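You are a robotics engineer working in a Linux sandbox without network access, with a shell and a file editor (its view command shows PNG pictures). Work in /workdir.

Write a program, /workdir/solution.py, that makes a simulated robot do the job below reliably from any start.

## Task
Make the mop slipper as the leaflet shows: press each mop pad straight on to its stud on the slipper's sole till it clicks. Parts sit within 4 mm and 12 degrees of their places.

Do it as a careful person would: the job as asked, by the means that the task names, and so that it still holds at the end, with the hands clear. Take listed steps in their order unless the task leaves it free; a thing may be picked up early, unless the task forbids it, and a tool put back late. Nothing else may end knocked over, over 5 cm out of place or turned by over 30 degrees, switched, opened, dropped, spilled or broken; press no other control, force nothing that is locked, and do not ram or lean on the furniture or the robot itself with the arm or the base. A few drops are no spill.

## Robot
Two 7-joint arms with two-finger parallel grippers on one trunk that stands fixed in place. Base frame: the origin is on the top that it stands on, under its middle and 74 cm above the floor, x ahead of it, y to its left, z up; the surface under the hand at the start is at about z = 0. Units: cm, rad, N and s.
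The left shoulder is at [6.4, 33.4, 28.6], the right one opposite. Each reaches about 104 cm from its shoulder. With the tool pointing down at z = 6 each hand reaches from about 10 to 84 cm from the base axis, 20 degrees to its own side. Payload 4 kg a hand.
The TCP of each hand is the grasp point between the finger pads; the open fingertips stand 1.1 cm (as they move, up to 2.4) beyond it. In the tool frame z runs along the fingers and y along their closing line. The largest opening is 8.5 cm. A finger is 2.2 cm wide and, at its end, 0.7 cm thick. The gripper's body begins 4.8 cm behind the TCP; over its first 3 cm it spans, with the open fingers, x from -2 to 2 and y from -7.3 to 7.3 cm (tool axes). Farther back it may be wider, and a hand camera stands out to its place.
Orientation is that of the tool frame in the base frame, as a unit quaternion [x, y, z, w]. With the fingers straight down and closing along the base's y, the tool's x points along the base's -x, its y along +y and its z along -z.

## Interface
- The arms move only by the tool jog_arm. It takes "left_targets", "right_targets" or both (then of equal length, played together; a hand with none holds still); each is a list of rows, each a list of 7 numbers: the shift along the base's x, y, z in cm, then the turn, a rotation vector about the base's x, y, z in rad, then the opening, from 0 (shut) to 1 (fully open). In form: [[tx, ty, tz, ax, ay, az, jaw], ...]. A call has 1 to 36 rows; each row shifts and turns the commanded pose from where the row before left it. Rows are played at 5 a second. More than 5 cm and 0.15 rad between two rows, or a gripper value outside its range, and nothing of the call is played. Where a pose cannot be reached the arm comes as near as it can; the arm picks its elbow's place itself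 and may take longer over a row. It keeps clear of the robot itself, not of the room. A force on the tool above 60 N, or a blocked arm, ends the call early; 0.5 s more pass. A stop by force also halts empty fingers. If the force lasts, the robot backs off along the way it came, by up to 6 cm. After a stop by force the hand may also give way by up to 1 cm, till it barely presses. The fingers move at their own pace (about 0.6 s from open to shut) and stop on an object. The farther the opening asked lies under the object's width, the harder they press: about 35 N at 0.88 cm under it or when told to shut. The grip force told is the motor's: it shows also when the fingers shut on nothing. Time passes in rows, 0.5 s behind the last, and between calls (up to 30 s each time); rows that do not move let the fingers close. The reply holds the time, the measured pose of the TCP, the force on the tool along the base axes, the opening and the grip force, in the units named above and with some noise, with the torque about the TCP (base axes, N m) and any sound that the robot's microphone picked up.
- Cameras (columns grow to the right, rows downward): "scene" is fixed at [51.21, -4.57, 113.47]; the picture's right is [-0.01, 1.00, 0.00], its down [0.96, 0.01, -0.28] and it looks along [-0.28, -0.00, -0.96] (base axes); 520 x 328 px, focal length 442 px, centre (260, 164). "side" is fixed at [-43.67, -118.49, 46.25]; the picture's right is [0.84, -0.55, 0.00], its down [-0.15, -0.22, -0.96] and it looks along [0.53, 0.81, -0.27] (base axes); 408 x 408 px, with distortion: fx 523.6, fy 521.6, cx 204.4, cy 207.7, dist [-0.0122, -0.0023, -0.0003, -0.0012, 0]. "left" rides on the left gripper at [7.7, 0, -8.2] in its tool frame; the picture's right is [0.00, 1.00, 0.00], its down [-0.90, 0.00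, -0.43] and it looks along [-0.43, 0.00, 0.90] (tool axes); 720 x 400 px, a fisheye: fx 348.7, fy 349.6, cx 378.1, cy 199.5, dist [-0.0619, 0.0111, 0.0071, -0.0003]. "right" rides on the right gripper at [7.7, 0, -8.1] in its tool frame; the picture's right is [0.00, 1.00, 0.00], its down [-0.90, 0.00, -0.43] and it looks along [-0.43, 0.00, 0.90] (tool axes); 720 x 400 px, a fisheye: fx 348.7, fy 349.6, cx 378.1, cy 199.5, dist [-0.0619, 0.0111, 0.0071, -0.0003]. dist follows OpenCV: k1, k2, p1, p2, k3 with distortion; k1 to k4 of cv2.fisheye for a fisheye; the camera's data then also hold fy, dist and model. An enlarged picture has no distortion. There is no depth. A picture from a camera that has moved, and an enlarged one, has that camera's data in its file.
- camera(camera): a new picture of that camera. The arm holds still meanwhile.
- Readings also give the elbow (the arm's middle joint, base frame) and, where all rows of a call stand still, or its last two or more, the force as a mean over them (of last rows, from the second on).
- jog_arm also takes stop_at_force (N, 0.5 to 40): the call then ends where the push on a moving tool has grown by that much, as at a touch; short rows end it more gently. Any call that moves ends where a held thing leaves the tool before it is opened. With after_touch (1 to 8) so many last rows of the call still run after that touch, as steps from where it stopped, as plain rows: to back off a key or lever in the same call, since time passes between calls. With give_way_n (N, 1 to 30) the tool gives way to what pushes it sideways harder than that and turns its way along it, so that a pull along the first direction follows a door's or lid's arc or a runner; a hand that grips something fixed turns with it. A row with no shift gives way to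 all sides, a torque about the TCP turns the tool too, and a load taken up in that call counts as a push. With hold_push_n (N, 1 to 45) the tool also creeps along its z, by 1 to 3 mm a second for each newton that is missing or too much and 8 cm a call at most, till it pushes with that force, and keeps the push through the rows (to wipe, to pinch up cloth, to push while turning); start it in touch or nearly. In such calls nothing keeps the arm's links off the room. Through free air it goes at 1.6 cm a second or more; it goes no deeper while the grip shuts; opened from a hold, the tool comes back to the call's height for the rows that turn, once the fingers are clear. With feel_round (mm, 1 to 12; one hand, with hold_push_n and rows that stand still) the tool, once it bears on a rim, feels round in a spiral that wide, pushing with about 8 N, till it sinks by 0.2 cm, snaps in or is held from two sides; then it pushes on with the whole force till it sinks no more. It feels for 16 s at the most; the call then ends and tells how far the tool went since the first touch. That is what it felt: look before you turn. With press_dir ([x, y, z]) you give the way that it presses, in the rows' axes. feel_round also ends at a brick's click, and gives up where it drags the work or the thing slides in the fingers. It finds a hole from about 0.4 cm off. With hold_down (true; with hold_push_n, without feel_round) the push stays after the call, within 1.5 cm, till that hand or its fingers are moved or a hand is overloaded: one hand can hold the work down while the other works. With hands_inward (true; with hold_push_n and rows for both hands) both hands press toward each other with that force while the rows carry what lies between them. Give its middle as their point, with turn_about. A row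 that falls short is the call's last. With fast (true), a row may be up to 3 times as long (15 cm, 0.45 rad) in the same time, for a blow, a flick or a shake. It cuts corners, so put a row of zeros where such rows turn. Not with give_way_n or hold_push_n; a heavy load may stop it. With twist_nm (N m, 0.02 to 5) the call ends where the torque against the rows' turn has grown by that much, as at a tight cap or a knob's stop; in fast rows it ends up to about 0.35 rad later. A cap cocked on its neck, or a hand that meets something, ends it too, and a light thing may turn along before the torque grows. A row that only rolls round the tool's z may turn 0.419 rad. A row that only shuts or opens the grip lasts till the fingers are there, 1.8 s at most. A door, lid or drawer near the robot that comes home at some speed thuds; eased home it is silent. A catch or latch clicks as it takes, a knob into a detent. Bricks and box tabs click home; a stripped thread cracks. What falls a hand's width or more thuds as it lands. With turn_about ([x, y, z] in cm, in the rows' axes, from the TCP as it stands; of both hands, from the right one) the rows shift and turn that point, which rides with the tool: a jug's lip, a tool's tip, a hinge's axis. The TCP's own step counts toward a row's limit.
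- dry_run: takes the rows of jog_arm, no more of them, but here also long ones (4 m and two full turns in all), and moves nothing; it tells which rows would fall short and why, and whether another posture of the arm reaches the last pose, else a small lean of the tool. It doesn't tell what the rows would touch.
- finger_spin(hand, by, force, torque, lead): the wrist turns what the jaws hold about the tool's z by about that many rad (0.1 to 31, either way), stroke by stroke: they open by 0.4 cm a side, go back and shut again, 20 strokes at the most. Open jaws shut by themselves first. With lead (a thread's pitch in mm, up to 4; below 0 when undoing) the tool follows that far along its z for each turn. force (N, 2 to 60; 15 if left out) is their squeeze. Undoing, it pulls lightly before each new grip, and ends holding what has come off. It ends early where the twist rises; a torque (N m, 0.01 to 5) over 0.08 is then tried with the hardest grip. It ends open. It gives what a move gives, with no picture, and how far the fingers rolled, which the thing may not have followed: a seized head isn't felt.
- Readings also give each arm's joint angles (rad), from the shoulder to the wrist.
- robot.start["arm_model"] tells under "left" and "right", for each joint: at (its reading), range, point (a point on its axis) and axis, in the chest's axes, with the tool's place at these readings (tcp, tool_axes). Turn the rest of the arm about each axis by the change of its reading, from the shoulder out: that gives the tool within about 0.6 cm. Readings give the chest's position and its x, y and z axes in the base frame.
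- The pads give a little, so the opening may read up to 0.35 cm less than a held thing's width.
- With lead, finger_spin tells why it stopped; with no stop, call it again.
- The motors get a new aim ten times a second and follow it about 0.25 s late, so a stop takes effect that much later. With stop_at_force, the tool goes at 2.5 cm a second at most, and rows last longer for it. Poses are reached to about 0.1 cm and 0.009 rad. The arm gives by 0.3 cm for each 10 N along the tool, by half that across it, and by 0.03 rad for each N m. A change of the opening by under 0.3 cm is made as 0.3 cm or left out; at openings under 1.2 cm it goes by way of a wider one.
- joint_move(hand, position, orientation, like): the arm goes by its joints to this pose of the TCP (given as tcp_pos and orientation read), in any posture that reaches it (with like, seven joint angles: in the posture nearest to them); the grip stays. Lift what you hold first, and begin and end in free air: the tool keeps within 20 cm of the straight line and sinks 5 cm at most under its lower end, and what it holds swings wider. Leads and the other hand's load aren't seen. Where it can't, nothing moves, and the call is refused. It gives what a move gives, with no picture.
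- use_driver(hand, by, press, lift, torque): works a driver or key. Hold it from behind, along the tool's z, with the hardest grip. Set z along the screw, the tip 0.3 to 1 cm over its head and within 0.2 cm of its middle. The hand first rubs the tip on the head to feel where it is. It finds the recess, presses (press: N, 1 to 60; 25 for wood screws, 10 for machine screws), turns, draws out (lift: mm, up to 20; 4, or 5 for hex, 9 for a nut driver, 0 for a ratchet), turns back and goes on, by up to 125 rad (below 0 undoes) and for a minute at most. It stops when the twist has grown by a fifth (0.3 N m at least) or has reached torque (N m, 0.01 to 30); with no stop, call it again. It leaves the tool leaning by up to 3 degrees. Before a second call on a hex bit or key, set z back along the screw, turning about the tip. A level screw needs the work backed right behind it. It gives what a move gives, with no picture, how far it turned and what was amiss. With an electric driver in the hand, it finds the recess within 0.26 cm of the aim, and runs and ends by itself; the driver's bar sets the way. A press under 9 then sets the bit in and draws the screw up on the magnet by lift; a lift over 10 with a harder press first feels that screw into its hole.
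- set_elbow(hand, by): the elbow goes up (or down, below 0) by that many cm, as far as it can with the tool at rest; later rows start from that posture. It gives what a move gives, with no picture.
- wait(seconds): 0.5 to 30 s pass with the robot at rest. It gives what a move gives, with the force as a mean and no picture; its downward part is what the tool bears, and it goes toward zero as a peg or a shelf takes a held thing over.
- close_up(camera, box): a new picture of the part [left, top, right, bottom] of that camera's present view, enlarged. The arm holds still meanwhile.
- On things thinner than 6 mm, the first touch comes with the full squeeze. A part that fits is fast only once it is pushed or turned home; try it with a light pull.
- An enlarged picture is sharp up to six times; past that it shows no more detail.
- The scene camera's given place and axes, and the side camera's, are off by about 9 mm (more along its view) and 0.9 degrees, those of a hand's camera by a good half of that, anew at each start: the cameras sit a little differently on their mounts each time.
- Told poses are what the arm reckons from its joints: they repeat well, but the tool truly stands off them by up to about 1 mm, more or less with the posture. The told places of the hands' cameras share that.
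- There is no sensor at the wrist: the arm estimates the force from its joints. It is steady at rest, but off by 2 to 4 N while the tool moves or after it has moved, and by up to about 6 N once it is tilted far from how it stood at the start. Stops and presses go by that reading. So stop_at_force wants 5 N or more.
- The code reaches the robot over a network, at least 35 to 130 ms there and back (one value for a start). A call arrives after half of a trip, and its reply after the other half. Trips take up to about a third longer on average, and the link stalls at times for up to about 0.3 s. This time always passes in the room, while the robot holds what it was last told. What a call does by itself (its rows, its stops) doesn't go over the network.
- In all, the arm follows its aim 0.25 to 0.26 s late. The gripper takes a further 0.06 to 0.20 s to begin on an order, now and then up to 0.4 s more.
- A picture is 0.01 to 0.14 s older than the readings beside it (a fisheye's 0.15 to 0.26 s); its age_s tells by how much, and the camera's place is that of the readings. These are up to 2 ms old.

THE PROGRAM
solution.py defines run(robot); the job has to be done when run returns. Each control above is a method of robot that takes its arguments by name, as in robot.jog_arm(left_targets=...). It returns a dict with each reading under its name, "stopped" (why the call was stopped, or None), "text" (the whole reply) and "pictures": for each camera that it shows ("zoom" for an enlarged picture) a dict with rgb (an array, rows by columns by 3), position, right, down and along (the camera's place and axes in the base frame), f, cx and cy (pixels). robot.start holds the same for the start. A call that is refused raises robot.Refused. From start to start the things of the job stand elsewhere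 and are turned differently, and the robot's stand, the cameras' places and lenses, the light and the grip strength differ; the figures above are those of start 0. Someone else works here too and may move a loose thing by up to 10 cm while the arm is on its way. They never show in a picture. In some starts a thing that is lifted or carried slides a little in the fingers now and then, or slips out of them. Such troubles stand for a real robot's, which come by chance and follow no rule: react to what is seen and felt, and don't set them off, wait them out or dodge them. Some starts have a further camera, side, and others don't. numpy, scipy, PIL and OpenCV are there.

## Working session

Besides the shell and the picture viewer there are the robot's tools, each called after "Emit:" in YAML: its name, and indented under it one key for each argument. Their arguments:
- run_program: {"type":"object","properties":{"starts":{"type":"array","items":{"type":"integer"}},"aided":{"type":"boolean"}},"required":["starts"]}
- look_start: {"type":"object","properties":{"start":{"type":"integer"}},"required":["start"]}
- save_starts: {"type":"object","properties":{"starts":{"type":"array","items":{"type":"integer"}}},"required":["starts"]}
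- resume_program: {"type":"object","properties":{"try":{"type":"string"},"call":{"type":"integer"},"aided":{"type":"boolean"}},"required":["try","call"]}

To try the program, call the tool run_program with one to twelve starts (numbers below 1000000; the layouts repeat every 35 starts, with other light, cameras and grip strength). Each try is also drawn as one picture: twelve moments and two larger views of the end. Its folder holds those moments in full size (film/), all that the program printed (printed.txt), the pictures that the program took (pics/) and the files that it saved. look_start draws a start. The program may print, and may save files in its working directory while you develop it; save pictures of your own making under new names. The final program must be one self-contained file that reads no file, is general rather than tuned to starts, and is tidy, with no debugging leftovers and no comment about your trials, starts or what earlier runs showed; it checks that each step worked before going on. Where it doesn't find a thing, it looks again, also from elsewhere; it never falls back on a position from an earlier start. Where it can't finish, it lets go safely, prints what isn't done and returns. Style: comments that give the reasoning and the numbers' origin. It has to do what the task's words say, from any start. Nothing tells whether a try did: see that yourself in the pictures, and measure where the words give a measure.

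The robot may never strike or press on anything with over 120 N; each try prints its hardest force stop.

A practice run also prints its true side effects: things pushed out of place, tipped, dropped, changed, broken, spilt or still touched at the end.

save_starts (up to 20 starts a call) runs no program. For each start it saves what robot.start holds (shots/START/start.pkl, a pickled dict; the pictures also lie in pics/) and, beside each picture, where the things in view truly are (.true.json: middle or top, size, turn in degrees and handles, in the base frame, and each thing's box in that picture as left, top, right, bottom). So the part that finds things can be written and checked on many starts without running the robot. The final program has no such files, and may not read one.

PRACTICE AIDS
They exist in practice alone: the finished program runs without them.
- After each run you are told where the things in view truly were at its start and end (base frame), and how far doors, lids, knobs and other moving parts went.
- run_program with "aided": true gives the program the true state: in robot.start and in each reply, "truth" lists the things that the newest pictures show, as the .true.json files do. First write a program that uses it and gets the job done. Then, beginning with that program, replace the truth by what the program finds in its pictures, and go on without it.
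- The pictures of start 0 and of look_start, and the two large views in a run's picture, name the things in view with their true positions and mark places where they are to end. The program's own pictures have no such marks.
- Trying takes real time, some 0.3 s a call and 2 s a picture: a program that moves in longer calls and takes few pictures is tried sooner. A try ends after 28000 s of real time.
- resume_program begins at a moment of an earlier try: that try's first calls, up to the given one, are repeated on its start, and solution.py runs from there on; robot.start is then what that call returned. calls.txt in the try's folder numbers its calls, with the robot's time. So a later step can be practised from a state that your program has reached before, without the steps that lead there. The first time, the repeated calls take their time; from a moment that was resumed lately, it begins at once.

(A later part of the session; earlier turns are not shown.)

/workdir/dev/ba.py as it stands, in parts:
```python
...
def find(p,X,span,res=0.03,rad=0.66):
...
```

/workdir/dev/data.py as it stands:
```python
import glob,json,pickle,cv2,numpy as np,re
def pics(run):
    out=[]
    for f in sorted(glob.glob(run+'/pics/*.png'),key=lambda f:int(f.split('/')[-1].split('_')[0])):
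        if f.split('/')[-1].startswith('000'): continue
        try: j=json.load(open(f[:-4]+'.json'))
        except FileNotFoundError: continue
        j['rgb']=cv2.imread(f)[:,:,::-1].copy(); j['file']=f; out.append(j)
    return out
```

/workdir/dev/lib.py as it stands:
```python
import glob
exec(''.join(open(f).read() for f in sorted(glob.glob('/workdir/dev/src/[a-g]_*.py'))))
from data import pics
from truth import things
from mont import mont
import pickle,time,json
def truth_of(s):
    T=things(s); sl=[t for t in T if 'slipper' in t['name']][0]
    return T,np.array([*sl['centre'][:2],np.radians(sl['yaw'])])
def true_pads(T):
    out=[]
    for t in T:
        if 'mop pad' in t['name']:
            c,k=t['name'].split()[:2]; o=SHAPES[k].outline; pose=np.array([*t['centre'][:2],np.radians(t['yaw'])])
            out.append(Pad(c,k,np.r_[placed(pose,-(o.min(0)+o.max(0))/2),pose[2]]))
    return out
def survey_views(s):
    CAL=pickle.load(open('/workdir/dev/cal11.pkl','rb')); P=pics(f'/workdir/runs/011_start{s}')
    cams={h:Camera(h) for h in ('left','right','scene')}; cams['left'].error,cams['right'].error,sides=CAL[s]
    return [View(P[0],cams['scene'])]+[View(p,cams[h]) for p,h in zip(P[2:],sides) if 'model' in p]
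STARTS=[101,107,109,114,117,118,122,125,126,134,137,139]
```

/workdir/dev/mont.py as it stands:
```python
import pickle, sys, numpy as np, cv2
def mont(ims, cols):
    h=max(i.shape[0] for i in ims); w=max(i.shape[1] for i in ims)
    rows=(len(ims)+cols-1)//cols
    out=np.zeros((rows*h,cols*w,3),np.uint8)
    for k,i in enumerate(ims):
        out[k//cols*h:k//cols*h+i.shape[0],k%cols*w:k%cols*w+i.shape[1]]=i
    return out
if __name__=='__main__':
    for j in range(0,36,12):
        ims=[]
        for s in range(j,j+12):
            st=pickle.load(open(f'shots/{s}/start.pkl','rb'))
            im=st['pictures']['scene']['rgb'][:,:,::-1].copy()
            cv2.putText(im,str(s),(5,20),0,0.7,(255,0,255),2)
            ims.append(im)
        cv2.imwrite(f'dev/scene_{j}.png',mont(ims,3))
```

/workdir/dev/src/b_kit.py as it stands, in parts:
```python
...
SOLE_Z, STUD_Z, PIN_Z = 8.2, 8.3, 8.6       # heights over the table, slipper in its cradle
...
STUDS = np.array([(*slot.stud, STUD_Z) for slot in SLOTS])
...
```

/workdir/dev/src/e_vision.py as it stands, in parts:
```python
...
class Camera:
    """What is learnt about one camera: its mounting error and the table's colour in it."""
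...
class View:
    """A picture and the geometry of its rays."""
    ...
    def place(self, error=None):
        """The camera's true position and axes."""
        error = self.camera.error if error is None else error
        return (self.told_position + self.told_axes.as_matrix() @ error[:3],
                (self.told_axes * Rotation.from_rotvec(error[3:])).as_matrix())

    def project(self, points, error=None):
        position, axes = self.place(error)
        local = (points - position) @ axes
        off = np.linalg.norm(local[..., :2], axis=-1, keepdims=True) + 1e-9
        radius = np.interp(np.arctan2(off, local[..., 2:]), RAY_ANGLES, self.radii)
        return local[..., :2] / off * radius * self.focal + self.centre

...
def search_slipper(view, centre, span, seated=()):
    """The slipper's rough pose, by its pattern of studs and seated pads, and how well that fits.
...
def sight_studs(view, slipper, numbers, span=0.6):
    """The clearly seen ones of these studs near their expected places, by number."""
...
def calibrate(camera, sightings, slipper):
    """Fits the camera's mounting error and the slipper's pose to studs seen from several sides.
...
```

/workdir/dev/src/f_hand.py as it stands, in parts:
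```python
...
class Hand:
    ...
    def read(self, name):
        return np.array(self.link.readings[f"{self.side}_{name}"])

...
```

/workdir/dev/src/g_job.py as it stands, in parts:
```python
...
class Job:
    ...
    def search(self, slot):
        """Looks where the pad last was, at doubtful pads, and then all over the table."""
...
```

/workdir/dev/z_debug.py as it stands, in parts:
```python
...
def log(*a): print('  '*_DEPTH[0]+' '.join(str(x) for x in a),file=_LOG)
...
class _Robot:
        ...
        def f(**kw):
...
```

```bash
cd /workdir; for s in 3 8 9; do echo "=== $s"; grep -E "> fit_pad|< fit |measure_hold|slide|measure_stud|heard|< press False|REFUSED|> search|Error" runs/013_start$s/log.txt | sed -E 's/^ +//; s/#[0-9]+ jog . [0-9.]+ //' | awk '{printf "%s | ", substr($0,1,75)} /fit_pad/{print ""}' | cut -c1-1100; echo; done
```

```text
=== 3
> fit_pad  0 | 
< fit ([43.98, 17.82, 2.67], -0.02, 0.32) free 0.58 | < measure_hold H[turn 90.2 socket [ 0.01 -0.07  4.15]]  | < slide 0.00  | < measure_stud [31.73, 18.34, 8.3] [31.28, 7.16, 267.65] | [31.56, 18.46, 12.18] F [-6.1, -6.7, 18.5] w 3.51 24.9 ['heard: snap']  | > fit_pad  1 | 
< measure_hold H[turn 90.0 socket [ 0.6  -0.1   3.37]]  | < fit ([38.98, 34.7, 1.08], -0.06, 0.87) free 0.68 | < measure_hold H[turn 88.5 socket [-0.02  0.08  4.21]]  | < slide 0.00  | < measure_stud [31.53, 13.74, 8.3] [31.23, 7.02, 267.54] | < press False  | < slide 0.13  | < fit ([14.78, 5.12, 1.02], -0.11, 0.93) free 0.81 | < measure_hold H[turn 89.8 socket [-0.1   0.07  4.18]]  | #137 joi l 228.2 [21.95, 10.26, 15.68] F [0.6, 0.8, -1.8] w 0.0 19.4 ['hear | > search  the red long pad for the stud at (-6.75, 0) | < fit ([21.08, 9.26, 1.27], -0.03, 1.06) free 0.36 | < measure_hold H[turn 91.0 socket [-0.21  0.11  4.16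]]  | < slide 1.18  | < fit ([15.1, 5.02, 1.07], -0.14, 0.88) free 0.81 | < measure_hold H[turn 89.9 socket [-0.04  0.07  4.27]]  | > search  the red long pad for the stud at (-6.75, 0) | < fit ([15.16, 4.92, 1.07], -0.13, 0.91) free 0.81 | < measure_hold H[turn 89.7 socket [-0.07  0.08  4.24]]  | < slide 0.00  | < measure_stud [31.51, 13.66, 8.3] [31.22, 6.95, 267.56] | [31.44, 13.72, 12.28] F [-7.3, 1.2, 18.1] w 3.17 24.9 ['heard: snap']  | > fit_pad  2 | 
< fit ([36.74, 46.66, -0.18], -0.18, 0.83) free 0.67 | < measure_hold H[turn -90.1 socket [-0.1   0.06  4.28]]  | < slide 0.00  | < measure_stud [33.56, 9.07, 8.3] [31.21, 6.93, 267.63] | < press False  | < slide 0.57  | < fit ([14.63, 5.17, 4.23], -0.22, 0.88) free 0.68 | < measure_hold H[turn -89.7 socket [-0.1   0.04  4.34]]  | < slide 0.00  | < measure_stud [33.55, 9.08, 8.3] [31.2, 6.93, 267.77] | < press False  | < slide 0.26  | < fit ([14.69, 5.17, 4.2], -0.20, 0.90) free 0.67 | < measure_hold H[turn -89.8 socket [-0.06  0.07  4.31]]  | < slide 0.00  | < measure_stud [33.55, 9.08, 8.3] [31.2, 6.94, 267.74] | [33.4, 9.1, 12.31] F [-7.5, 4.9, 19.9] w 3.17 24.9 ['heard: snap']  | > fit_pad  3 | 
< fit ([14.91, -22.49, 0.01], -0.06, 0.82) free 0.51 | < measure_hold H[turn -180.0 socket [-0.03  0.08  4.2 ]]  | < slide 0.00  | < measure_stud [29.04, 9.31, 8.3] [31.21, 6.93, 268.24] | [29.03, 9.17, 12.32] F [-3.1, 1.3, 14.9] w 3.17 25.0 ['heard: snap']  | > fit_pad  4 | 
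< fit ([35.67, -42.4, 0.01], -0.17, 0.86) free 0.61 | < measure_hold H[turn -89.9 socket [0.02 0.07 4.33]]  | < slide 0.00  | < measure_stud [33.41, 4.63, 8.3] [31.26, 6.98, 267.65] | [33.56, 4.6, 12.34] F [0.6, -2.5, 19.8] w 3.17 24.9 ['heard: snap']  | > fit_pad  5 | 
< fit ([39.76, -13.77, 0.81], -0.13, 0.82) free 0.58 | < measure_hold H[turn -89.3 socket [-0.01  0.03  4.23]]  | < slide 0.30  | < fit ([15.06, 5.09, 1.59], -0.12, 0.81) free 0.53 | < measure_hold H[turn -89.8 socket [0.06 0.08 4.26]]  | < slide 0.22  | < fit ([15.05, 5.01, 1.58], -0.11, 0.84) free 0.56 | < measure_hold H[turn -89.4 socket [-0.    0.08  4.2 ]]  | < slide 0.00  | < measure_stud [28.9, 4.82, 8.3] [31.24, 6.99, 267.75] | [29.03, 4.82, 12.27] F [3.0, -3.6, 19.8] w 3.17 24.9 ['heard: snap']  | > fit_pad  6 | 
< fit ([29.85, -14.57, -0.08], -0.06, 0.90) free 0.61 | < measure_hold H[turn -90.2 socket [0.08 0.07 4.2 ]]  | < slide 0.00  | < measure_stud [33.3, 0.18, 8.3] [31.4, 6.97, 267.04] | [33.25, -0.03, 12.33] F [-2.4, -8.2, 19.8] w 3.17 24.6 ['heard: snap']  | > fit_pad  7 | 
> search  the red square pad for the stud at (6.75, -2.25) | < measure_hold H[turn -179.8 socket [ 0.64 -0.05  3.34]]  | < fit ([35.82, 34.92, 0.0], -0.23, 0.86) free 0.61 | < measure_hold H[turn -179.9 socket [-0.13  0.06  4.28]]  | < slide 0.31  | < fit ([14.98, 5.05, 4.2], -0.27, 0.94) free 0.67 | < measure_hold H[turn 179.9 socket [-0.12  0.06  4.41]]  | < slide 0.00  | < measure_stud [28.69, 0.27, 8.3] [31.18, 6.95, 267.99] | < press False  | < slide 0.17  | < fit ([15.18, 5.27, 4.15], -0.29, 0.94) free 0.62 | < measure_hold H[turn 179.7 socket [-0.15  0.03  4.43]]  | < slide 0.00  | < measure_stud [28.73, 0.26, 8.3] [31.18, 6.95, 268.24] | < press False  | < slide 0.20  | < fit ([15.06, 5.37, 4.13], -0.23, 0.84)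 free 0.60 | < measure_hold H[turn -179.7 socket [-0.18  0.05  4.29]]  | < slide 0.00  | < measure_stud [28.76, 0.25, 8.3] [31.18, 6.94, 268.46] | < press False  | < slide 0.17  | < fit ([15.03, 5.35, 4.11], -0.26, 0.94) free 0.62 | < measure_hold H[turn -179.8 socket [-0.26  0.04  4.29]]  | < slide 0.00  | < measure_stud [28.79, 0.24, 8.3] [31.19, 6.95, 268.68] | < pres
< fit ([44.24, 0.08, 0.93], 0.94, 2.30) free 0.38 | < measure_hold None  | < fit ([44.29, 0.1, 0.93], 0.92, 2.26) free 0.38 | < measure_hold None  | < fit ([44.37, 0.22, 0.91], 0.95, 2.31) free 0.36 | < measure_hold None  | < fit ([44.26, 0.19, 0.93], 0.76, 1.92) free 0.39 | < measure_hold H[turn 89.9 socket [0.39 0.52 3.36]]  | < slide 1.14  | < fit ([15.24, 2.02, 4.18], 0.08, 0.97) free 0.79 | < measure_hold H[turn 90.2 socket [0.18 0.6  4.06]]  | < slide 1.15  | < fit ([15.01, 2.05, 4.2], 0.07, 0.96) free 0.78 | < measure_hold H[turn 89.8 socket [0.19 0.63 4.06]]  | < slide 1.14  | < fit ([14.99, 1.96, 4.18], 0.08, 1.06) free 0.81 | < measure_hold H[turn 90.3 socket [0.15 0.6  4.01]]  | < slide 1.14  | < fit ([15.25, 1.97, 4.2], 0.08, 0.92) free 0.81 | < measure_hold H[turn 89.9 socket [0.23 0.61 4.02]]  | < slide 1.14  | < fit ([15.02, 1.97, 4.19], 0.15, 1.11) free 0.78 | < measure_hold H[turn 90.3 socket [0.15 0.6  4.  ]]  | < slide 1.15  | < fit ([14.95, 2.04, 4.2], 0.05, 0.80) free 0.79 | < measure_hold H[turn 89.9 socket [0.21 0.62 4.07]]  | < slide 1.14  | < fit ([15.43, 1.7

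=== 8
> fit_pad  0 | 
< fit ([44.22, 37.99, 2.0], -0.08, 0.56) free 0.83 | < measure_hold H[turn -89.2 socket [-0.01  0.12  4.12]]  | < slide 0.00  | < measure_stud [32.16, 28.73, 8.3] [32.09, 17.56, 269.63] | [32.14, 28.89, 12.24] F [-5.3, 1.5, 15.9] w 3.56 34.7 ['heard: snap']  | > fit_pad  1 | 
< fit ([42.44, 55.86, 2.59], -0.05, 0.75) free 0.62 | < measure_hold H[turn 91.7 socket [-0.03  0.08  4.17]]  | < slide 0.00  | < measure_stud [32.13, 24.17, 8.3] [32.06, 17.45, 269.44] | [32.05, 24.14, 12.29] F [-7.6, 1.0, 23.7] w 3.16 34.8 ['heard: snap']  | > fit_pad  2 | 
< fit ([34.81, 39.44, 0.66], -0.47, 1.30) free 0.71 | < measure_hold H[turn 179.9 socket [-0.23  0.    4.61]]  | < slide 0.00  | < measure_stud [34.34, 19.59, 8.3] [32.06, 17.37, 269.54] | < press False  | < slide 0.27  | < fit ([14.75, 5.09, 5.76], -0.40, 1.16) free 0.67 | < measure_hold H[turn -179.7 socket [-0.11  0.01  4.51]]  | < slide 0.00  | < measure_stud [34.35, 19.56, 8.3] [32.07, 17.34, 269.62] | < press False  | < slide 0.27  | < fit ([14.74, 5.1, 5.79], -0.39, 1.12) free 0.67 | < measure_hold H[turn -179.2 socket [-0.12 -0.    4.54]]  | < slide 0.00  | < measure_stud [34.36, 19.55, 8.3] [32.08, 17.33, 269.69] | < press False  | < slide 0.27  | < fit ([14.68, 5.09, 5.78], -0.40, 1.16) free 0.67 | < measure_hold H[turn -179.2 socket [-0.14  0.03  4.53]]  | < slide 0.00  | < measure_stud [34.34, 19.54, 8.3] [32.06, 17.31, 269.78] | < press False  | < slide 0.33  | < fit ([14.71, 5.18, 5.79], -0.39, 1.12) free 0.67 | < measure_hold H[turn -179.4 socket [-0.14  0.02  4.54]]  | < slide 0.00  | < measure_stud [34.38, 19.55, 8.3] [32.1, 17.33, 269.78] | < press False  | < slide 

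=== 9
> fit_pad  0 | 
< measure_hold H[turn -90.2 socket [-0.43  0.18  3.42]]  | < fit ([35.83, 17.16, 1.05], 0.00, 0.26) free 0.68 | < measure_hold H[turn 90.6 socket [-0.03 -0.17  4.06]]  | < slide 0.00  | < measure_stud [63.95, 0.93, 8.3] [52.74, 1.02, 179.56] | [64.22, 0.89, 12.3] F [-4.5, -7.2, 22.1] w 3.56 36.7 ['heard: snap']  | > fit_pad  1 | 
< measure_hold H[turn 112.6 socket [-1.66 -0.03  2.63]]  | < fit ([36.17, 17.16, 1.96], -0.31, 1.01) free 0.79 | < measure_hold H[turn 90.3 socket [-0.1  -0.07  4.46]]  | < slide 0.00  | < measure_stud [59.52, 1.12, 8.3] [52.8, 1.15, 179.79] | [59.47, 1.25, 12.37] F [0.5, 2.2, 3.5] w 3.17 37.0 ['heard: snap']  | > fit_pad  2 | 
< fit ([17.96, 15.46, 0.05], -0.07, 0.77) free 0.56 | < measure_hold H[turn -179.8 socket [-0.09 -0.01  4.15]]  | < slide 0.00  | < measure_stud [54.94, -1.07, 8.3] [52.71, 1.2, 179.87] | [54.92, -0.97, 12.28] F [-6.0, 0.6, 20.1] w 3.17 37.0 ['heard: snap']  | > fit_pad  3 | 
< fit ([62.36, -14.88, 0.8], 0.01, 0.41) free 0.33 | < measure_hold H[turn 0.7 socket [ 0.03 -0.12  4.09]]  | < slide 0.00  | < measure_stud [55.03, 3.44, 8.3] [52.77, 1.19, 179.8] | [54.97, 3.52, 12.3] F [-2.9, -3.2, 19.9] w 3.17 37.1 ['heard: snap']  | > fit_pad  4 | 
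< fit ([48.79, 21.55, 0.93], -0.17, 0.86) free 0.67 | < measure_hold H[turn 0.2 socket [-0.14  0.02  4.29]]  | < slide 0.00  | < measure_stud [50.46, -1.02, 8.3] [52.71, 1.24, 180.03] | [50.41, -0.94, 12.32] F [-4.6, 0.6, 17.1] w 3.17 36.7 ['heard: snap']  | > fit_pad  5 | 
< fit ([9.19, 8.83, 0.38], -0.09, 0.79) free 0.54 | < measure_hold H[turn -180.0 socket [-0.11 -0.06  4.16]]  | < slide 0.00  | < measure_stud [50.43, 3.5, 8.3] [52.63, 1.24, 179.95] | < press False  | < slide 0.00  | < measure_stud [50.4, 3.58, 8.3] [52.62, 1.32, 179.83] | < press False  | < slide 0.00  | < measure_stud [50.41, 3.58, 8.3] [52.61, 1.3, 179.29] | [50.27, 3.48, 12.25] F [-5.4, -5.1, 21.8] w 3.17 37.1 ['heard: snap']  | > fit_pad  6 | 
< fit ([71.74, 12.59, 0.91], -0.11, 0.82) free 0.57 | < measure_hold H[turn 90.2 socket [-0.04 -0.07  4.26]]  | < slide 0.00  | < measure_stud [45.91, -0.86, 8.3] [52.7, 1.26, 178.92] | < press False  | < slide 0.03  | < measure_stud [45.95, -0.92, 8.3] [52.73, 1.22, 179.22] | [45.94, -0.81, 12.3] F [-2.5, 6.5, 18.1] w 3.17 36.4 ['heard: snap']  | > fit_pad  7 | 
< fit ([19.19, -4.96, -0.04], -0.28, 0.96) free 0.50 | < measure_hold H[turn 0.2 socket [-0.13 -0.09  4.38]]  | < slide 0.00  | < measure_stud [46.0, 3.52, 8.3] [52.72, 1.19, 179.32] | < press False  | < slide 0.06  | < measure_stud [46.0, 3.52, 8.3] [52.73, 1.2, 179.45] | [45.96, 3.55, 12.24] F [-3.4, 5.1, 17.2] w 3.17 36.6 ['heard: snap']  | > fit_pad  8 | 
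< fit ([38.55, -12.45, 5.4], 0.26, 1.18) free 0.60 | < measure_hold H[turn 92.6 socket [0.29 0.28 3.86]]  | #399 joint_move REFUSED it found no way there; nothing moved [ 59.7 -23.1   | < slide 1.04  | < fit ([57.14, 16.88, 3.7], 0.03, 0.46) free 0.78 | < measure_hold H[turn 90.4 socket [0.16 0.5  4.15]]  | < slide 1.05  | < fit ([38.88, 16.94, 3.67], 0.02, 0.40) free 0.82 | < measure_hold H[turn 90.0 socket [0.09 0.47 4.03]]  | < slide 1.04  | < fit ([38.9, 16.99, 3.66], 0.04, 0.40) free 0.83 | < measure_hold H[turn 90.2 socket [0.17 0.48 3.97]]  | < slide 1.04  | < fit ([38.86, 16.92, 3.66], 0.04, 0.63) free 0.79 | < measure_hold H[turn 90.5 socket [0.18 0.45 4.04]]  | < slide 1.05  | < fit ([38.91, 16.92, 3.67], 0.02, 0.38) free 0.85 | < measure_hold H[turn 90.4 socket [0.22 0.51 4.1 ]]  | < slide 1.05  | < fit ([38.86, 16.95, 3.67], 0.03, 0.57) free 0.81 | < measure_hold H[turn 90.4 socket [0.18 0.51 4.1 ]]  | < slide 1.05  | < fit ([38.87, 16.89, 3.67], 0.03, 0.42) free 0.81 | < measure_hold H[turn 90.1 socket [0.16 0.47 4.11]]  | < slide 1.05  | < fit ([38.84, 17.04, 3.13], 0.0
```

```bash
cd /workdir; cat > dev/pr.py <<'E'
import re,sys,glob,numpy as np
for run in sys.argv[1:]:
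    L=open(f'/workdir/runs/{run}/log.txt').read().split('\n'); rows=[]; inpress=False; pz=None; seen=0
    for i,l in enumerate(L):
        m=re.search(r'#(\d+) j\w+ (.) [\d.]+ (\[.*?\]) F (\[.*?\]) w ([\d.]+)',l)
        if m: pos=eval(m[3]); F=eval(m[4]); n=m[1]; h=m[2]
        if '> fit_pad' in l: slot=l.split()[-1]
        if '< fit (' in l: pz=pos[2]; foot=re.search(r'\], ([-\d.]+)',l)[1]
        if '> press' in l: inpress=True; seq=[]; p0=pos; F0=F
        elif inpress and m: seq.append((pos,F))
        if '< press' in l:
            inpress=False; ok='True' in l
            if not ok: seen+=1
            if not ok and seen>4: continue
            s=seq[:-1]
            print(run[4:],slot,h,'OK ' if ok else 'MISS','foot',foot,'z:',' '.join('%.2f/%.0f'%(p[2]-pz,f[2]-F0[2]) for p,f in (s[:1]+s[1:-2:3]+s[-2:])),'dxy',np.round(np.subtract(s[-1][0],p0)[:2],2))
E
python3 dev/pr.py 013_start3 013_start8 013_start9 013_start1; for s in 1 2 4 5 6 7 10; do echo $s $(grep -c "< press False" runs/013_start$s/log.txt) $(grep "< slide" runs/013_start$s/log.txt | awk '{print $3}') / $(grep -o "heard: [a-z, ]*" runs/013_start$s/log.txt | sort | uniq -c); done
```

```text
start3 0 r OK  foot -0.02 z: 8.20/-0 8.18/2 8.12/12 8.11/15 8.05/18 dxy [-0.2   0.04]
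start3 1 l MISS foot -0.06 z: 8.81/1 8.81/6 8.80/20 8.74/33 8.40/41 8.19/38 8.12/41 dxy [ 0.46 -0.18]
start3 1 l OK  foot -0.13 z: 8.49/1 8.35/3 8.31/17 8.17/20 dxy [-0.15 -0.03]
start3 2 l MISS foot -0.18 z: 8.59/-1 8.59/4 8.59/17 8.52/30 8.25/36 7.84/34 7.81/39 dxy [ 0.4  -0.24]
start3 2 l MISS foot -0.22 z: 8.59/-1 8.58/3 8.60/17 8.57/30 8.26/36 7.92/34 7.79/35 dxy [ 0.37 -0.15]
start3 2 l OK  foot -0.20 z: 8.60/1 8.58/5 8.31/13 8.30/17 8.20/22 dxy [-0.24 -0.04]
start3 3 l OK  foot -0.06 z: 8.32/2 8.31/5 8.29/15 8.18/17 dxy [ 0.12 -0.12]
start3 4 r OK  foot -0.17 z: 8.32/1 8.31/4 8.28/16 8.18/19 dxy [0.15 0.11]
start3 5 r OK  foot -0.11 z: 8.33/2 8.32/5 8.29/18 8.18/20 dxy [0.17 0.06]
start3 6 r OK  foot -0.06 z: 8.32/0 8.31/4 8.28/16 8.19/18 dxy [ 0.03 -0.13]
start3 7 l MISS foot -0.27 z: 8.56/0 8.55/4 8.54/18 8.56/30 8.30/39 8.28/40 8.24/44 dxy [ 0.04 -0.43]
start3 7 l OK  foot -0.28 z: 8.57/2 8.57/6 8.56/19 8.55/32 8.37/41 8.33/45 8.23/42 dxy [ 0.07 -0.54]
start8 0 l OK  foot -0.08 z: 8.34/0 8.32/5 8.30/12 8.20/14 dxy [-0.05  0.03]
start8 1 l OK  foot -0.05 z: 8.44/-0 8.32/1 8.28/18 8.17/23 dxy [-0.14 -0.08]
start8 2 l MISS foot -0.47 z: 8.58/1 8.58/6 8.57/22 8.54/38 8.26/44 8.20/45 8.15/47 dxy [ 0.63 -0.17]
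start8 2 l MISS foot -0.40 z: 8.59/2 8.59/6 8.58/22 8.56/37 8.40/44 8.32/43 8.21/45 dxy [ 0.65 -0.17]
start8 2 l MISS foot -0.39 z: 8.59/-0 8.58/4 8.58/19 8.56/34 8.37/43 8.24/46 8.23/45 dxy [ 0.62 -0.14]
start8 2 l MISS foot -0.40 z: 8.60/1 8.60/6 8.59/21 8.59/35 8.39/43 8.24/42 8.19/46 dxy [ 0.59 -0.14]
start9 0 r OK  foot 0.00 z: 8.38/-0 8.37/2 8.36/10 8.33/18 8.24/21 dxy [ 0.1  -0.08]
start9 1 r OK  foot -0.31 z: 8.57/1 8.57/3 8.56/6 8.22/3 dxy [-0.01  0.25]
start9 2 r OK  foot -0.07 z: 8.34/-2 8.33/2 8.32/10 8.31/17 8.20/19 dxy [-0.01  0.2 ]
start9 3 r OK  foot 0.01 z: 8.32/1 8.32/3 8.30/12 8.31/18 8.20/19 dxy [0.14 0.02]
start9 4 r OK  foot -0.17 z: 8.33/-0 8.32/2 8.30/12 8.29/16 8.20/16 dxy [-0.08  0.25]
start9 5 r MISS foot -0.09 z: 8.58/0 8.58/4 8.58/13 8.58/22 8.58/33 8.57/36 8.55/39 dxy [0.09 0.25]
start9 5 r MISS foot -0.09 z: 8.57/1 8.57/4 8.56/12 8.57/22 8.57/33 8.57/36 8.54/39 dxy [0.19 0.14]
start9 5 r OK  foot -0.09 z: 8.31/-0 8.30/3 8.27/12 8.26/19 8.18/21 dxy [ 0.   -0.07]
start9 6 l MISS foot -0.11 z: 8.58/2 8.57/5 8.57/16 8.56/26 8.57/37 8.56/41 8.53/43 dxy [ 0.14 -0.31]
start9 6 l OK  foot -0.11 z: 8.32/1 8.30/4 8.27/15 8.15/17 dxy [0.05 0.18]
start9 7 l MISS foot -0.28 z: 8.62/1 8.61/4 8.58/15 8.59/26 8.57/36 8.55/39 8.52/42 dxy [ 0.26 -0.27]
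start9 7 l OK  foot -0.28 z: 8.31/-0 8.29/3 8.23/13 8.14/16 dxy [0.07 0.12]
start1 0 r OK  foot -0.06 z: 8.33/1 8.32/4 8.29/17 8.20/20 dxy [0.02 0.08]
start1 1 r OK  foot -0.32 z: 8.49/0 8.36/2 8.30/14 8.29/18 8.20/21 dxy [ 0.06 -0.17]
start1 2 r OK  foot -0.04 z: 8.97/-1 8.79/1 8.74/11 8.75/15 8.65/18 dxy [ 0.   -0.15]
start1 3 r OK  foot 0.03 z: 8.63/0 8.62/4 8.29/10 8.27/17 8.19/20 dxy [ 0.15 -0.16]
start1 4 r OK  foot -0.03 z: 8.60/1 8.58/4 8.32/10 8.30/18 8.20/20 dxy [-0.04 -0.21]
start1 5 r MISS foot -0.18 z: 8.59/1 8.58/4 8.57/16 8.60/26 8.49/35 8.40/36 8.28/37 dxy [0.28 0.5 ]
start1 5 r MISS foot -0.15 z: 8.60/1 8.59/5 8.59/16 8.59/26 8.49/36 8.36/37 8.31/40 dxy [0.33 0.47]
start1 5 r MISS foot -0.16 z: 8.60/1 8.60/4 8.59/16 8.58/26 8.47/34 8.36/35 8.23/37 dxy [0.3  0.53]
start1 5 l OK  foot -0.05 z: 8.35/0 8.34/2 8.31/12 8.30/16 8.19/18 dxy [0.15 0.05]
start1 6 l OK  foot -0.07 z: 8.30/2 8.29/5 8.27/15 8.26/19 8.19/20 dxy [-0.07  0.07]
start1 7 l OK  foot -0.08 z: 8.29/3 8.28/5 8.26/14 8.25/18 8.13/21 dxy [0.21 0.01]
start1 8 l OK  foot 0.09 z: 8.34/1 8.33/4 8.31/13 8.30/19 8.20/22 dxy [0.04 0.02]
1 3 0.00 0.00 0.00 0.00 0.00 0.00 0.18 0.00 0.15 0.00 0.15 0.00 0.00 0.00 0.02 / 1 heard: pop 10 heard: snap
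2 2 0.20 0.00 0.00 0.03 0.00 0.03 0.00 0.00 0.12 0.00 0.14 0.00 0.00 0.00 / 1 heard: pop 10 heard: snap
4 4 0.00 0.00 0.00 0.00 0.10 0.00 0.08 0.00 0.16 0.00 0.00 0.00 0.00 0.11 0.00 0.02 / 9 heard: snap
5 0 0.49 0.00 0.12 0.00 0.00 0.00 0.23 0.00 0.00 0.00 0.23 0.00 0.00 / 9 heard: snap 1 heard: thud
6 3 0.00 0.00 0.00 0.00 0.00 0.00 0.00 0.00 0.00 0.00 0.17 0.00 0.00 / 1 heard: pop 10 heard: snap 2 heard: thud
7 2 0.00 0.00 0.00 0.00 0.00 0.00 0.19 0.00 0.00 0.19 0.00 0.00 0.00 / 9 heard: snap
10 0 0.03 0.00 0.00 0.00 0.00 0.00 0.00 0.00 1.00 1.13 0.00 / 9 heard: snap
```

```bash
cd /workdir; for s in 1 2 6; do echo "== $s"; grep -B3 -A4 "heard: pop" runs/013_start$s/log.txt | sed -E 's/^ +//' | cut -c1-150; done; for s in 3 5 6; do echo "== thud $s"; grep -B2 -A8 "heard: thud" runs/013_start$s/log.txt | grep -v "note_pads"| sed -E 's/^ +//' | cut -c1-260 | head -24; done
```

```text
== 1
#150 jog r 227.8 [39.62, -3.23, 12.29] F [-3.1, -6.2, 20.6] w 3.17 31.2 ['heard: snap'] 
#151 jog r 228.6 [39.62, -3.23, 12.3] F [1.1, -1.9, 0.4] w 3.17 31.4  
< press True 
#152 jog r 230.1 [39.48, -3.11, 12.35] F [1.6, 0.1, 2.7] w 3.76 0.0 ['heard: pop'] 
#153 jog r 232.1 [39.55, -3.09, 19.35] F [-0.9, 0.8, 0.1] w 3.76 0.0 ['heard: snap'] 
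< mount True 
< fit_pad None 
> fit_pad  4
== 2
#171 jog r 295.1 [19.69, -8.75, 12.28] F [0.3, -9.3, 19.6] w 3.16 32.6 ['heard: snap'] 
#172 jog r 295.9 [19.69, -8.75, 12.29] F [3.1, -6.2, -0.4] w 3.16 32.6  
< press True 
#173 jog r 297.9 [19.73, -8.77, 12.33] F [2.4, -3.7, -0.5] w 3.72 0.1 ['heard: pop'] 
#174 jog r 300.2 [19.67, -8.46, 19.41] F [-0.7, -0.7, -1.4] w 3.72 0.1 ['heard: snap'] 
< mount True 
< fit_pad None 
> fit_pad  4
== 6
#174 jog r 266.7 [51.4, -3.17, 12.46] F [-1.5, -3.1, 19.6] w 3.16 36.5 ['heard: snap'] 
#175 jog r 267.5 [51.39, -3.16, 12.47] F [3.4, 0.5, 1.9] w 3.16 36.4  
< press True 
#176 jog r 269.0 [51.29, -3.17, 12.51] F [1.2, -0.2, 2.6] w 3.72 0.5 ['heard: pop'] 
#177 jog r 271.0 [51.2, -3.17, 19.15] F [0.9, 0.7, 0.5] w 3.72 0.1 ['heard: snap'] 
< mount True 
< fit_pad None 
> fit_pad  5
== thud 3
< pick True 
> mount  left 1
#137 joi l 228.2 [21.95, 10.26, 15.68] F [0.6, 0.8, -1.8] w 0.0 19.4 ['heard: thud', 'stopped (left hand): the held thing left the tool; the commanded pose is now the measured one'] stopped (left hand): the held thing left the tool; the commanded pose is now t
< mount False 
> search  the red long pad for the stud at (-6.75, 0)
#138 joi l 231.7 [27.09, 5.03, 41.57] F [0.7, 1.1, -2.2] w 0.0 19.7  
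#139 jog l 232.6 [27.09, 5.03, 41.54] F [0.7, 1.0, -2.2] w 0.0 19.9  
#140 camera left  [('teal heel', [31.7, 18.4, 9.5], -92.0, 0), ('red long', [21.3, 9.3, 1.6], -108.0, 3)]
< search None 
< mounting_grasp G[left red long (21.45 9.39 72.5) b1.16 turn 90 tilt 0.00 mount c5.6] 
--
< mounting_grasp G[left red square (15.00 5.00 -120.0) b0.30 turn 180 tilt 0.00 mount c3.0] 
#838 joi l 1235.9 [23.95, 5.68, 17.45] F [1.8, 0.6, -1.8] w 3.17 24.9  
#839 joi l 1237.2 [17.2, 4.73, 14.2] F [2.1, -0.1, -0.9] w 0.0 20.5 ['heard: thud', 'stopped (left hand): the held thing left the tool; the commanded pose is now the measured one'] stopped (left hand): the held thing left the tool; the commanded pose is now th
< set_down True 
> search  the red square pad for the stud at (6.75, -2.25)
#840 joi l 1240.8 [14.99, -7.09, 41.59] F [0.8, 0.2, -3.1] w 0.0 20.7  
#841 jog l 1241.8 [15.01, -7.08, 41.56] F [0.9, 0.2, -3.2] w 0.0 20.3  
#842 camera left  [('teal heel', [31.5, 18.3, 9.5], -91.0, 0), ('red long', [31.5, 13.7, 9.5], -92.0, 0), ('teal square', [29.0, 4.7, 9.5], 178.0, 0), ('red square', [29.1, 9.2, 9.5], 88.0, 0), ('teal square', [33.6, 9.1, 9.5], 178.0, 0), ('teal square', [33.5
< search None 
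< mounting_grasp G[left red square (16.84 5.06 71.2) b0.17 turn 0 tilt 0.00 mount c2.9] 
== thud 5
< fit ([11.97, -9.77, 5.25], -0.28, 0.97) free 0.60
< measure_hold H[turn -179.3 socket [-0.14  0.05  4.38]] 
#231 jog l 374.8 [12.09, -9.91, 13.18] F [0.4, -1.4, -1.9] w 0.9 2.6 ['heard: thud', 'stopped in row 7 (left hand): the held thing left the tool; the commanded pose is now the measured one'] stopped in row 7 (left hand): the held thing left the tool; the comma
< pick False 
< mounting_grasp G[left red square (39.34 -17.67 76.9) b0.16 turn 90 tilt 0.00 mount c3.6] 
> pick  G[left red square (39.34 -17.67 76.9) b0.16 turn 90 tilt 0.00 mount c3.6]
#232 jog l 376.6 [12.08, -9.92, 13.19] F [0.1, -1.5, -2.1] w 5.03 0.0  
#233 joi l 379.1 [39.37, -17.64, 13.03] F [-1.9, -0.4, -0.9] w 5.03 0.0  
#234 jog l 380.1 [39.33, -17.66, 13.07] F [-1.5, -0.3, -0.6] w 5.03 0.1  
#235 close_up left  [('teal heel', [29.0, 19.6, 9.5], -92.0, 0), ('red long', [28.7, 14.9, 9.5], -94.0, 0), ('red square', [26.2, 10.6, 9.5], 176.0, 0), ('teal square', [30.7, 10.3, 9.5], 86.0, 0)]
== thud 6
< pick True 
> mount  right 7
#270 joi r 420.4 [70.12, -18.49, 15.43] F [0.6, 5.3, 3.2] w 0.0 29.1 ['heard: thud', 'stopped (right hand): the held thing left the tool; the commanded pose is now the measured one'] stopped (right hand): the held thing left the tool; the commanded pose is now
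< mount False 
> search  the red square pad for the stud at (6.75, -2.25)
#271 joi r 422.8 [55.89, -19.36, 36.54] F [2.5, 1.7, 1.0] w 0.0 28.9  
#272 jog r 423.8 [55.93, -19.34, 36.49] F [2.4, 1.8, 0.9] w 0.0 29.4  
#273 camera right  [('teal heel', [37.6, -4.6, 9.5], -2.0, 0), ('red long', [42.3, -4.9, 9.5], 177.0, 0), ('teal square', [51.2, -7.6, 9.5], -93.0, 0), ('red square', [51.4, -3.1, 9.5], -4.0, 0), ('teal square', [46.9, -2.9, 9.5], 86.0, 0), ('teal square', [55
< search None 
< mounting_grasp G[right red square (71.68 -21.44 57.2) b0.17 turn 270 tilt 0.00 mount c2.7] 
--
< pick True 
> mount  right 7
#284 joi r 440.4 [65.69, -11.64, 16.12] F [-0.5, 4.4, 1.4] w 0.0 28.9 ['heard: thud', 'stopped (right hand): the held thing left the tool; the commanded pose is now the measured one'] stopped (right hand): the held thing left the tool; the commanded pose is no
< mount False 
> search  the red square pad for the stud at (6.75, -2.25)
#285 joi r 442.9 [59.58, -21.5, 41.56] F [1.3, -0.1, 0.8] w 0.0 29.7  
#286 jog r 443.9 [59.59, -21.44, 41.5] F [1.2, 0.1, 0.8] w 0.0 29.5  
#287 camera right  [('teal heel', [37.6, -4.6, 9.5], -2.0, 0), ('red long', [42.3, -4.9, 9.5], 177.0, 0), ('teal square', [51.2, -7.6, 9.5], -93.0, 0), ('red square', [51.4, -3.1, 9.5], -4.0, 0), ('red square', [67.1, -13.3, 1.6], -107.0, 8), ('teal square', [
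< search None 
< mounting_grasp G[right red square (67.14 -13.14 75.9) b0.16 turn 270 tilt 0.00 mount c3.7] 
```

```bash
cd /workdir; ls runs/013_start8/pics | head -30 | tr '\n' ' '; ls runs/013_start8/pics | wc -l; ls runs/013_start8; grep -E "close_up|camera" runs/013_start8/log.txt | head -20 | cut -c1-60 | tr '\n' ';'; cat runs/013_start8/pics/002_zoom.json | head -c 600; cat dev/truth.py
```

```text
000_left.json 000_left.png 000_right.json 000_right.png 000_scene.json 000_scene.png 000_side.json 000_side.png 008_scene.json 008_scene.png 013_zoom.json 013_zoom.png 014_left.json 014_left.png 018_zoom.json 018_zoom.png 019_left.json 019_left.png 023_zoom.json 023_zoom.png 024_left.json 024_left.png 028_zoom.json 028_zoom.png 036_zoom.json 036_zoom.png 037_right.json 037_right.png 041_zoom.json 041_zoom.png 178
calls.txt
film
film.png
log.txt
pics
printed.txt
solution.py
  #6 camera scene  ;  #10 close_up left  ;  #11 camera left  ;  #14 close_up left  ;  #15 camera left  ;  #18 close_up left  ;  #19 camera left  ;  #22 close_up left  ;  #28 close_up right  ;  #29 camera right  ;  #32 close_up right  ;  #33 camera right  ;  #36 close_up right  ;  #37 camera right  ;  #40 close_up right  ;    #47 close_up left  ;    #52 close_up left  ;    #57 close_up left  [('teal heel', [25.6, 28.9, 14.6], -8;    #71 close_up left  [('teal heel', [32.1, 28.9, 9.5], -89;    #76 close_up left  [('teal heel', [32.1, 28.9, 9.5], -89;import json, glob
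def things(s):
    th={}
    for f in glob.glob(f'/workdir/shots/{s%35}/pics/*.true.json')+glob.glob(f'/workdir/shots/{s%35+35}/pics/*.true.json'):
        for t in json.load(open(f))['things']:
            th[(t['name'],tuple(t['centre']))]=t
    return list(th.values())cat: runs/013_start8/pics/002_zoom.json: No such file or directory
```

```bash
cd /workdir/dev; cat > ev.py <<'E'
from lib import *
import re
def events(run):
    P=pics(f'/workdir/runs/{run}'); L=open(f'/workdir/runs/{run}/log.txt').read().split('\n'); out=[]; ctx=None; slot=None; tcp={}
    for i,l in enumerate(L):
        m=re.search(r'#(\d+) j\w+ (.) [\d.]+ (\[.*?\]) F (\[.*?\]) w ([\d.]+)',l)
        if m: tcp[m[2]]=(np.array(eval(m[3])),float(m[5]))
        if re.match(r' *> (survey|pick|mount|search|find_slipper|set_down)',l): ctx=l.split()[1]; head=l
        if '> fit_pad' in l: slot=int(l.split()[-1])
        m=re.search(r'#(\d+) (close_up|camera) (\w+) *(.*)',l)
        if m:
            tr=m[4][m[4].find("[('"):] if "[('" in m[4] else '[]'
            after=[]
            for k in L[i+1:]:
                if re.search(r'#\d+',k): break
                after.append(k.strip())
            out.append(dict(n=int(m[1]),pic=P[len(out)],side=m[3],ctx=ctx,head=head,slot=slot,tcp=tcp.get(m[3][0]),truth=eval(tr),after=after,line=i))
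    return out,L
def tool_of(e):
    "tool axes from the wide-box picture (centre column 378 => nearly the camera's own axes)"
    p=e['pic']; r=np.array(p['right']); 
    y=r*[1,1,0]; y/=np.linalg.norm(y); z=np.array([0,0,-1.]); return np.c_[np.cross(y,z),y,z]
def recal(E):
    cams={h:Camera(h) for h in ('left','right','scene')}; S={'left':[],'right':[]}; pose=None; first={}
    for k,e in enumerate(E):
        if e['ctx']=='survey' and 'model' not in e['pic']:
            txt=' '.join(e['after']+E[k+1]['after']); m=re.search(r'calibrate \((\[.*?\])',txt)
            if not m: continue
            v=View(e['pic'],cams[e['side']]); m2=re.search(r'search_slipper \((\[.*?\])',txt)
            high=np.linalg.norm(v.told_position[2])>40
            p=search_slipper(v,np.array(eval(m[1])),3)[0] if high else pose
            st=sight_studs(v,p,range(9))
            if len(st)>=5:
                S[e['side']].append((v,list(st),v.project(np.array(list(st.values()))))); pose,mis=calibrate(cams[e['side']],S[e['side']],p)
    return cams,S,pose
E
cat > t7.py <<'E'
from ev import *
import sys
D={}
for s in [0,1,2,3,4,5,6,7,8,9,10]:
    run='012_start0' if s==0 else f'013_start{s}'
    E,L=events(run); cams,S,pose=recal(E); rows=[]
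    # close looks at the studs
    C={'left':[],'right':[]}
    for k,e in enumerate(E):
        t=[a for a in e['after'] if 'measure_stud [' in a]
        if t and e['slot']<4 and len(C[e['side']])<4:
            p=np.array(eval(t[0][t[0].rfind('['):]))*[1,1,np.pi/180]; v=View(e['pic'],cams[e['side']]); st=sight_studs(v,p,range(e['slot'],9))
            if len(st)>=3:
                X=np.array(list(st.values()))[:,:2]; M=STUDS[list(st),:2]
                sc=np.sqrt(((X-X.mean(0))**2).sum()/((M-M.mean(0))**2).sum())
                C[e['side']].append('%.2f(%d)'%((sc-1)*(v.place()[0][2]-STUD_Z),len(st)))
    print(s,*['%s err %s  z-bias %s'%(h[0],np.round(cams[h].error[:3],2),' '.join(C[h])) for h in C],sep='  |  ',flush=True)
    D[s]={h:cams[h].error for h in C}
pickle.dump(D,open('cal13.pkl','wb'))
E
python3 t7.py
```

```text
0  |  l err [-0.25  0.13 -0.68]  z-bias 0.08(5) 0.01(7) -0.32(6)  |  r err [-0.   -0.13  0.34]  z-bias -0.62(4)
1  |  l err [0.06 0.27 0.2 ]  z-bias   |  r err [-0.03  0.25 -1.27]  z-bias -0.12(4) -0.10(5) -0.14(6) -0.06(3)
2  |  l err [-0.56  0.14  0.33]  z-bias 0.58(3)  |  r err [0. 0. 0.]  z-bias 0.28(5) 0.35(5) 0.45(3)
3  |  l err [-0.05 -0.13 -0.19]  z-bias -0.44(5) -0.45(5) -0.49(6) -0.48(6)  |  r err [  0.16  -0.38 -32.43]  z-bias 
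4  |  l err [-0.01  0.26  0.03]  z-bias   |  r err [ 0.    0.07 -0.14]  z-bias 0.37(4) 0.36(5) -0.24(7) 0.95(6)
5  |  l err [ 0.28 -0.29  0.19]  z-bias 0.48(4) 0.46(5) 0.45(6) 0.49(3)  |  r err [ 0.39 -0.98  0.03]  z-bias 
6  |  l err [ 0.15 -0.05  0.11]  z-bias   |  r err [-0.07 -0.21 -0.88]  z-bias 0.05(4) 0.05(5) 0.02(6) 0.08(5)
7  |  l err [ 0.03  0.09 -0.21]  z-bias -0.03(5) -0.02(3) -0.06(5)  |  r err [-0.   -0.1   0.25]  z-bias -0.57(4)
8  |  l err [-0.16 -0.23 -0.54]  z-bias 0.54(4) 0.53(5) 0.62(6) 0.59(6)  |  r err [ 0.62 -0.18 -1.83]  z-bias 
9  |  l err [ 0.43 -0.07 -0.25]  z-bias   |  r err [-0.05 -0.04 -0.29]  z-bias -0.37(4) -0.43(5) -0.49(6) -0.40(3)
10  |  l err [-0.05  0.02 -0.7 ]  z-bias 0.06(5) 0.03(3) 0.05(5)  |  r err [ 0.61 -0.74 -0.59]  z-bias -0.07(4)
```

```bash
cd /workdir/dev; for s in 1 2 3 4 5 6 7 8 9 10; do echo $s $(grep -E "survey |calibrate" ../runs/013_start$s/log.txt | sed -E 's/.*calibrate \(\[([^,]*), ([^,]*),.*\], ([0-9.]+)\)/(\1 \2 \3)/; s/survey//'); done; python3 - <<'E'
from ev import *
E,L=events('013_start3')
for e in E[:18]: print(e['n'],e['side'],e['ctx'],e['pic']['file'][-16:],np.round(e['pic']['position'],1),e['pic']['f'])
E
```

```text
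1 > left (41.57 -1.0 0.08) (41.82 -0.98 0.11) (41.84 -1.0 0.13) (41.85 -1.0 0.17) < True > right (41.59 -0.63 0.64) (41.74 -0.94 0.53) (41.74 -0.91 0.45) (41.74 -0.91 0.42) < True
2 > left (22.05 -8.38 0.44) (22.95 -8.45 0.49) (23.01 -8.46 0.45) (23.01 -8.46 0.41) < True > right (22.44 -8.59 0.26) (22.86 -8.51 0.25) (22.87 -8.51 0.22) (22.87 -8.5 0.24) < True
3 > left (31.63 7.28 0.26) (31.22 7.14 0.26) (31.25 7.12 0.26) (31.24 7.12 0.25) < True > right (31.59 6.97 0.07) (31.41 7.1 0.10) (31.43 7.07 0.15) (31.44 7.07 0.18) < True
4 > left (25.41 -6.27 0.03) (25.64 -6.18 0.09) (25.63 -6.18 0.09) (25.63 -6.18 0.10) < True > right (25.2 -6.86 0.15) (25.67 -6.24 0.26) (25.65 -6.25 0.23) (25.65 -6.24 0.24) < True
5 > left (28.48 8.1 0.31) (28.31 8.26 0.24) (28.28 8.28 0.24) (28.28 8.29 0.26) < True > right (28.32 8.23 0.40) (28.28 8.3 0.33) (28.27 8.32 0.30) (28.27 8.32 0.29) < True
6 > left (48.6 -5.22 0.14) (48.84 -5.11 0.14) (48.84 -5.13 0.14) (48.84 -5.12 0.16) < True > right (49.44 -5.03 0.25) (48.86 -5.2 0.29) (48.86 -5.18 0.26) (48.86 -5.18 0.24) < True
7 > left (30.45 6.6 0.08) (30.56 7.03 0.14) (30.56 7.03 0.12) (30.56 7.03 0.15) < True > right (29.73 6.88 0.11) (30.46 7.01 0.22) (30.46 6.98 0.20) (30.46 6.98 0.18) < True
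8 > left (32.75 17.66 0.19) (32.07 17.52 0.23) (32.07 17.53 0.21) (32.06 17.53 0.21) < True > right (32.11 18.11 0.42) (32.03 17.6 0.46) (32.01 17.59 0.41) (32.01 17.59 0.38) < True
9 > left (53.0 0.81 0.16) (52.78 1.23 0.19) (52.8 1.21 0.18) (52.81 1.22 0.26) < True > right (53.37 1.12 0.27) (52.79 1.24 0.30) (52.78 1.24 0.26) (52.78 1.23 0.27) < True
10 > left (28.4 19.75 0.18) (28.41 19.49 0.20) (28.39 19.49 0.19) (28.39 19.49 0.18) < True > right (28.17 20.29 0.29) (28.37 19.46 0.40) (28.37 19.45 0.35) (28.37 19.45 0.32) < True
6 scene find_slipper cs/007_scene.png [ 47.   -2.9 151.8] 450.6
10 left survey ics/012_zoom.png [14.4 -1.7 49.8] 620.8
11 left survey ics/013_left.png [14.4 -1.7 49.8] 348.7
14 left survey ics/017_zoom.png [41.5 -9.6 49.8] 620.8
15 left survey ics/018_left.png [41.5 -9.6 49.8] 348.7
18 left survey ics/022_zoom.png [48.2 16.9 49.8] 620.8
19 left survey ics/023_left.png [48.2 16.9 49.8] 348.7
22 left survey ics/027_zoom.png [41.4  7.2 29.9] 455.2
28 right survey ics/036_zoom.png [11.6  7.2 49.7] 620.8
29 right survey cs/037_right.png [11.6  7.2 49.7] 348.7
32 right survey ics/041_zoom.png [31.6 13.5 53.7] 620.8
33 right survey cs/042_right.png [31.6 13.5 53.7] 348.7
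36 right survey ics/046_zoom.png [48.5 -2.8 49.7] 620.8
37 right survey cs/047_right.png [48.5 -2.8 49.7] 348.7
40 right survey ics/051_zoom.png [41.6  7.  29.8] 455.2
44 right pick ics/056_zoom.png [47.9 24.2 21.1] 455.2
49 right pick ics/062_zoom.png [47.5 24.5 12.2] 455.2
54 right mount ics/068_zoom.png [30.9 18.5 25.4] 455.2
```

```bash
cd /workdir/dev; sed -i 's/np.array(eval(m\[1\])),3)/np.array(eval(m[1])),20)/' ev.py; python3 t7.py
```

```text
0  |  l err [-0.12 -0.04 -0.68]  z-bias -0.02(5) -0.01(7) -0.35(6)  |  r err [-0.26  0.44 -0.13]  z-bias -0.07(4)
1  |  l err [-0.08  0.35  0.13]  z-bias   |  r err [-0.    0.33 -1.29]  z-bias -0.08(4) -0.06(5) -0.11(6) -0.02(3)
2  |  l err [0.07 0.27 1.25]  z-bias 0.05(4)  |  r err [-0.5  -0.26  0.47]  z-bias -0.06(5) -0.04(6) 0.02(3)
3  |  l err [-0.11 -0.25 -0.72]  z-bias -0.06(5) -0.07(5) -0.07(6) -0.05(6)  |  r err [-0.02  0.19 -0.14]  z-bias -0.03(4)
4  |  l err [-0.06  0.24  0.04]  z-bias   |  r err [-0.46  0.22  0.33]  z-bias 0.03(4) 0.02(5) 0.24(7) 0.37(6)
5  |  l err [ 0.36 -0.46  0.57]  z-bias 0.04(4) 0.04(5) 0.02(6) 0.06(3)  |  r err [ 0.12 -0.3   0.88]  z-bias 
6  |  l err [ 0.31 -0.08  0.31]  z-bias   |  r err [ 0.   -0.07 -0.79]  z-bias -0.00(4) 0.00(5) -0.04(6) 0.04(4)
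7  |  l err [ 0.44  0.14 -0.09]  z-bias -0.03(5) -0.02(3) -0.05(5)  |  r err [-0.22  0.16 -0.23]  z-bias 0.01(4)
8  |  l err [-0.1  -0.62  0.08]  z-bias -0.05(4) -0.05(5) -0.01(6) -0.03(6)  |  r err [ 0.01  0.13 -1.28]  z-bias 
9  |  l err [ 0.54 -0.08  0.28]  z-bias   |  r err [-0.09 -0.   -0.76]  z-bias 0.05(4) -0.04(5) -0.06(6) 0.01(3)
10  |  l err [-0.09  0.02 -0.54]  z-bias -0.09(5) -0.09(3) -0.08(5)  |  r err [-0.35 -0.16 -1.01]  z-bias -0.03(4)
```

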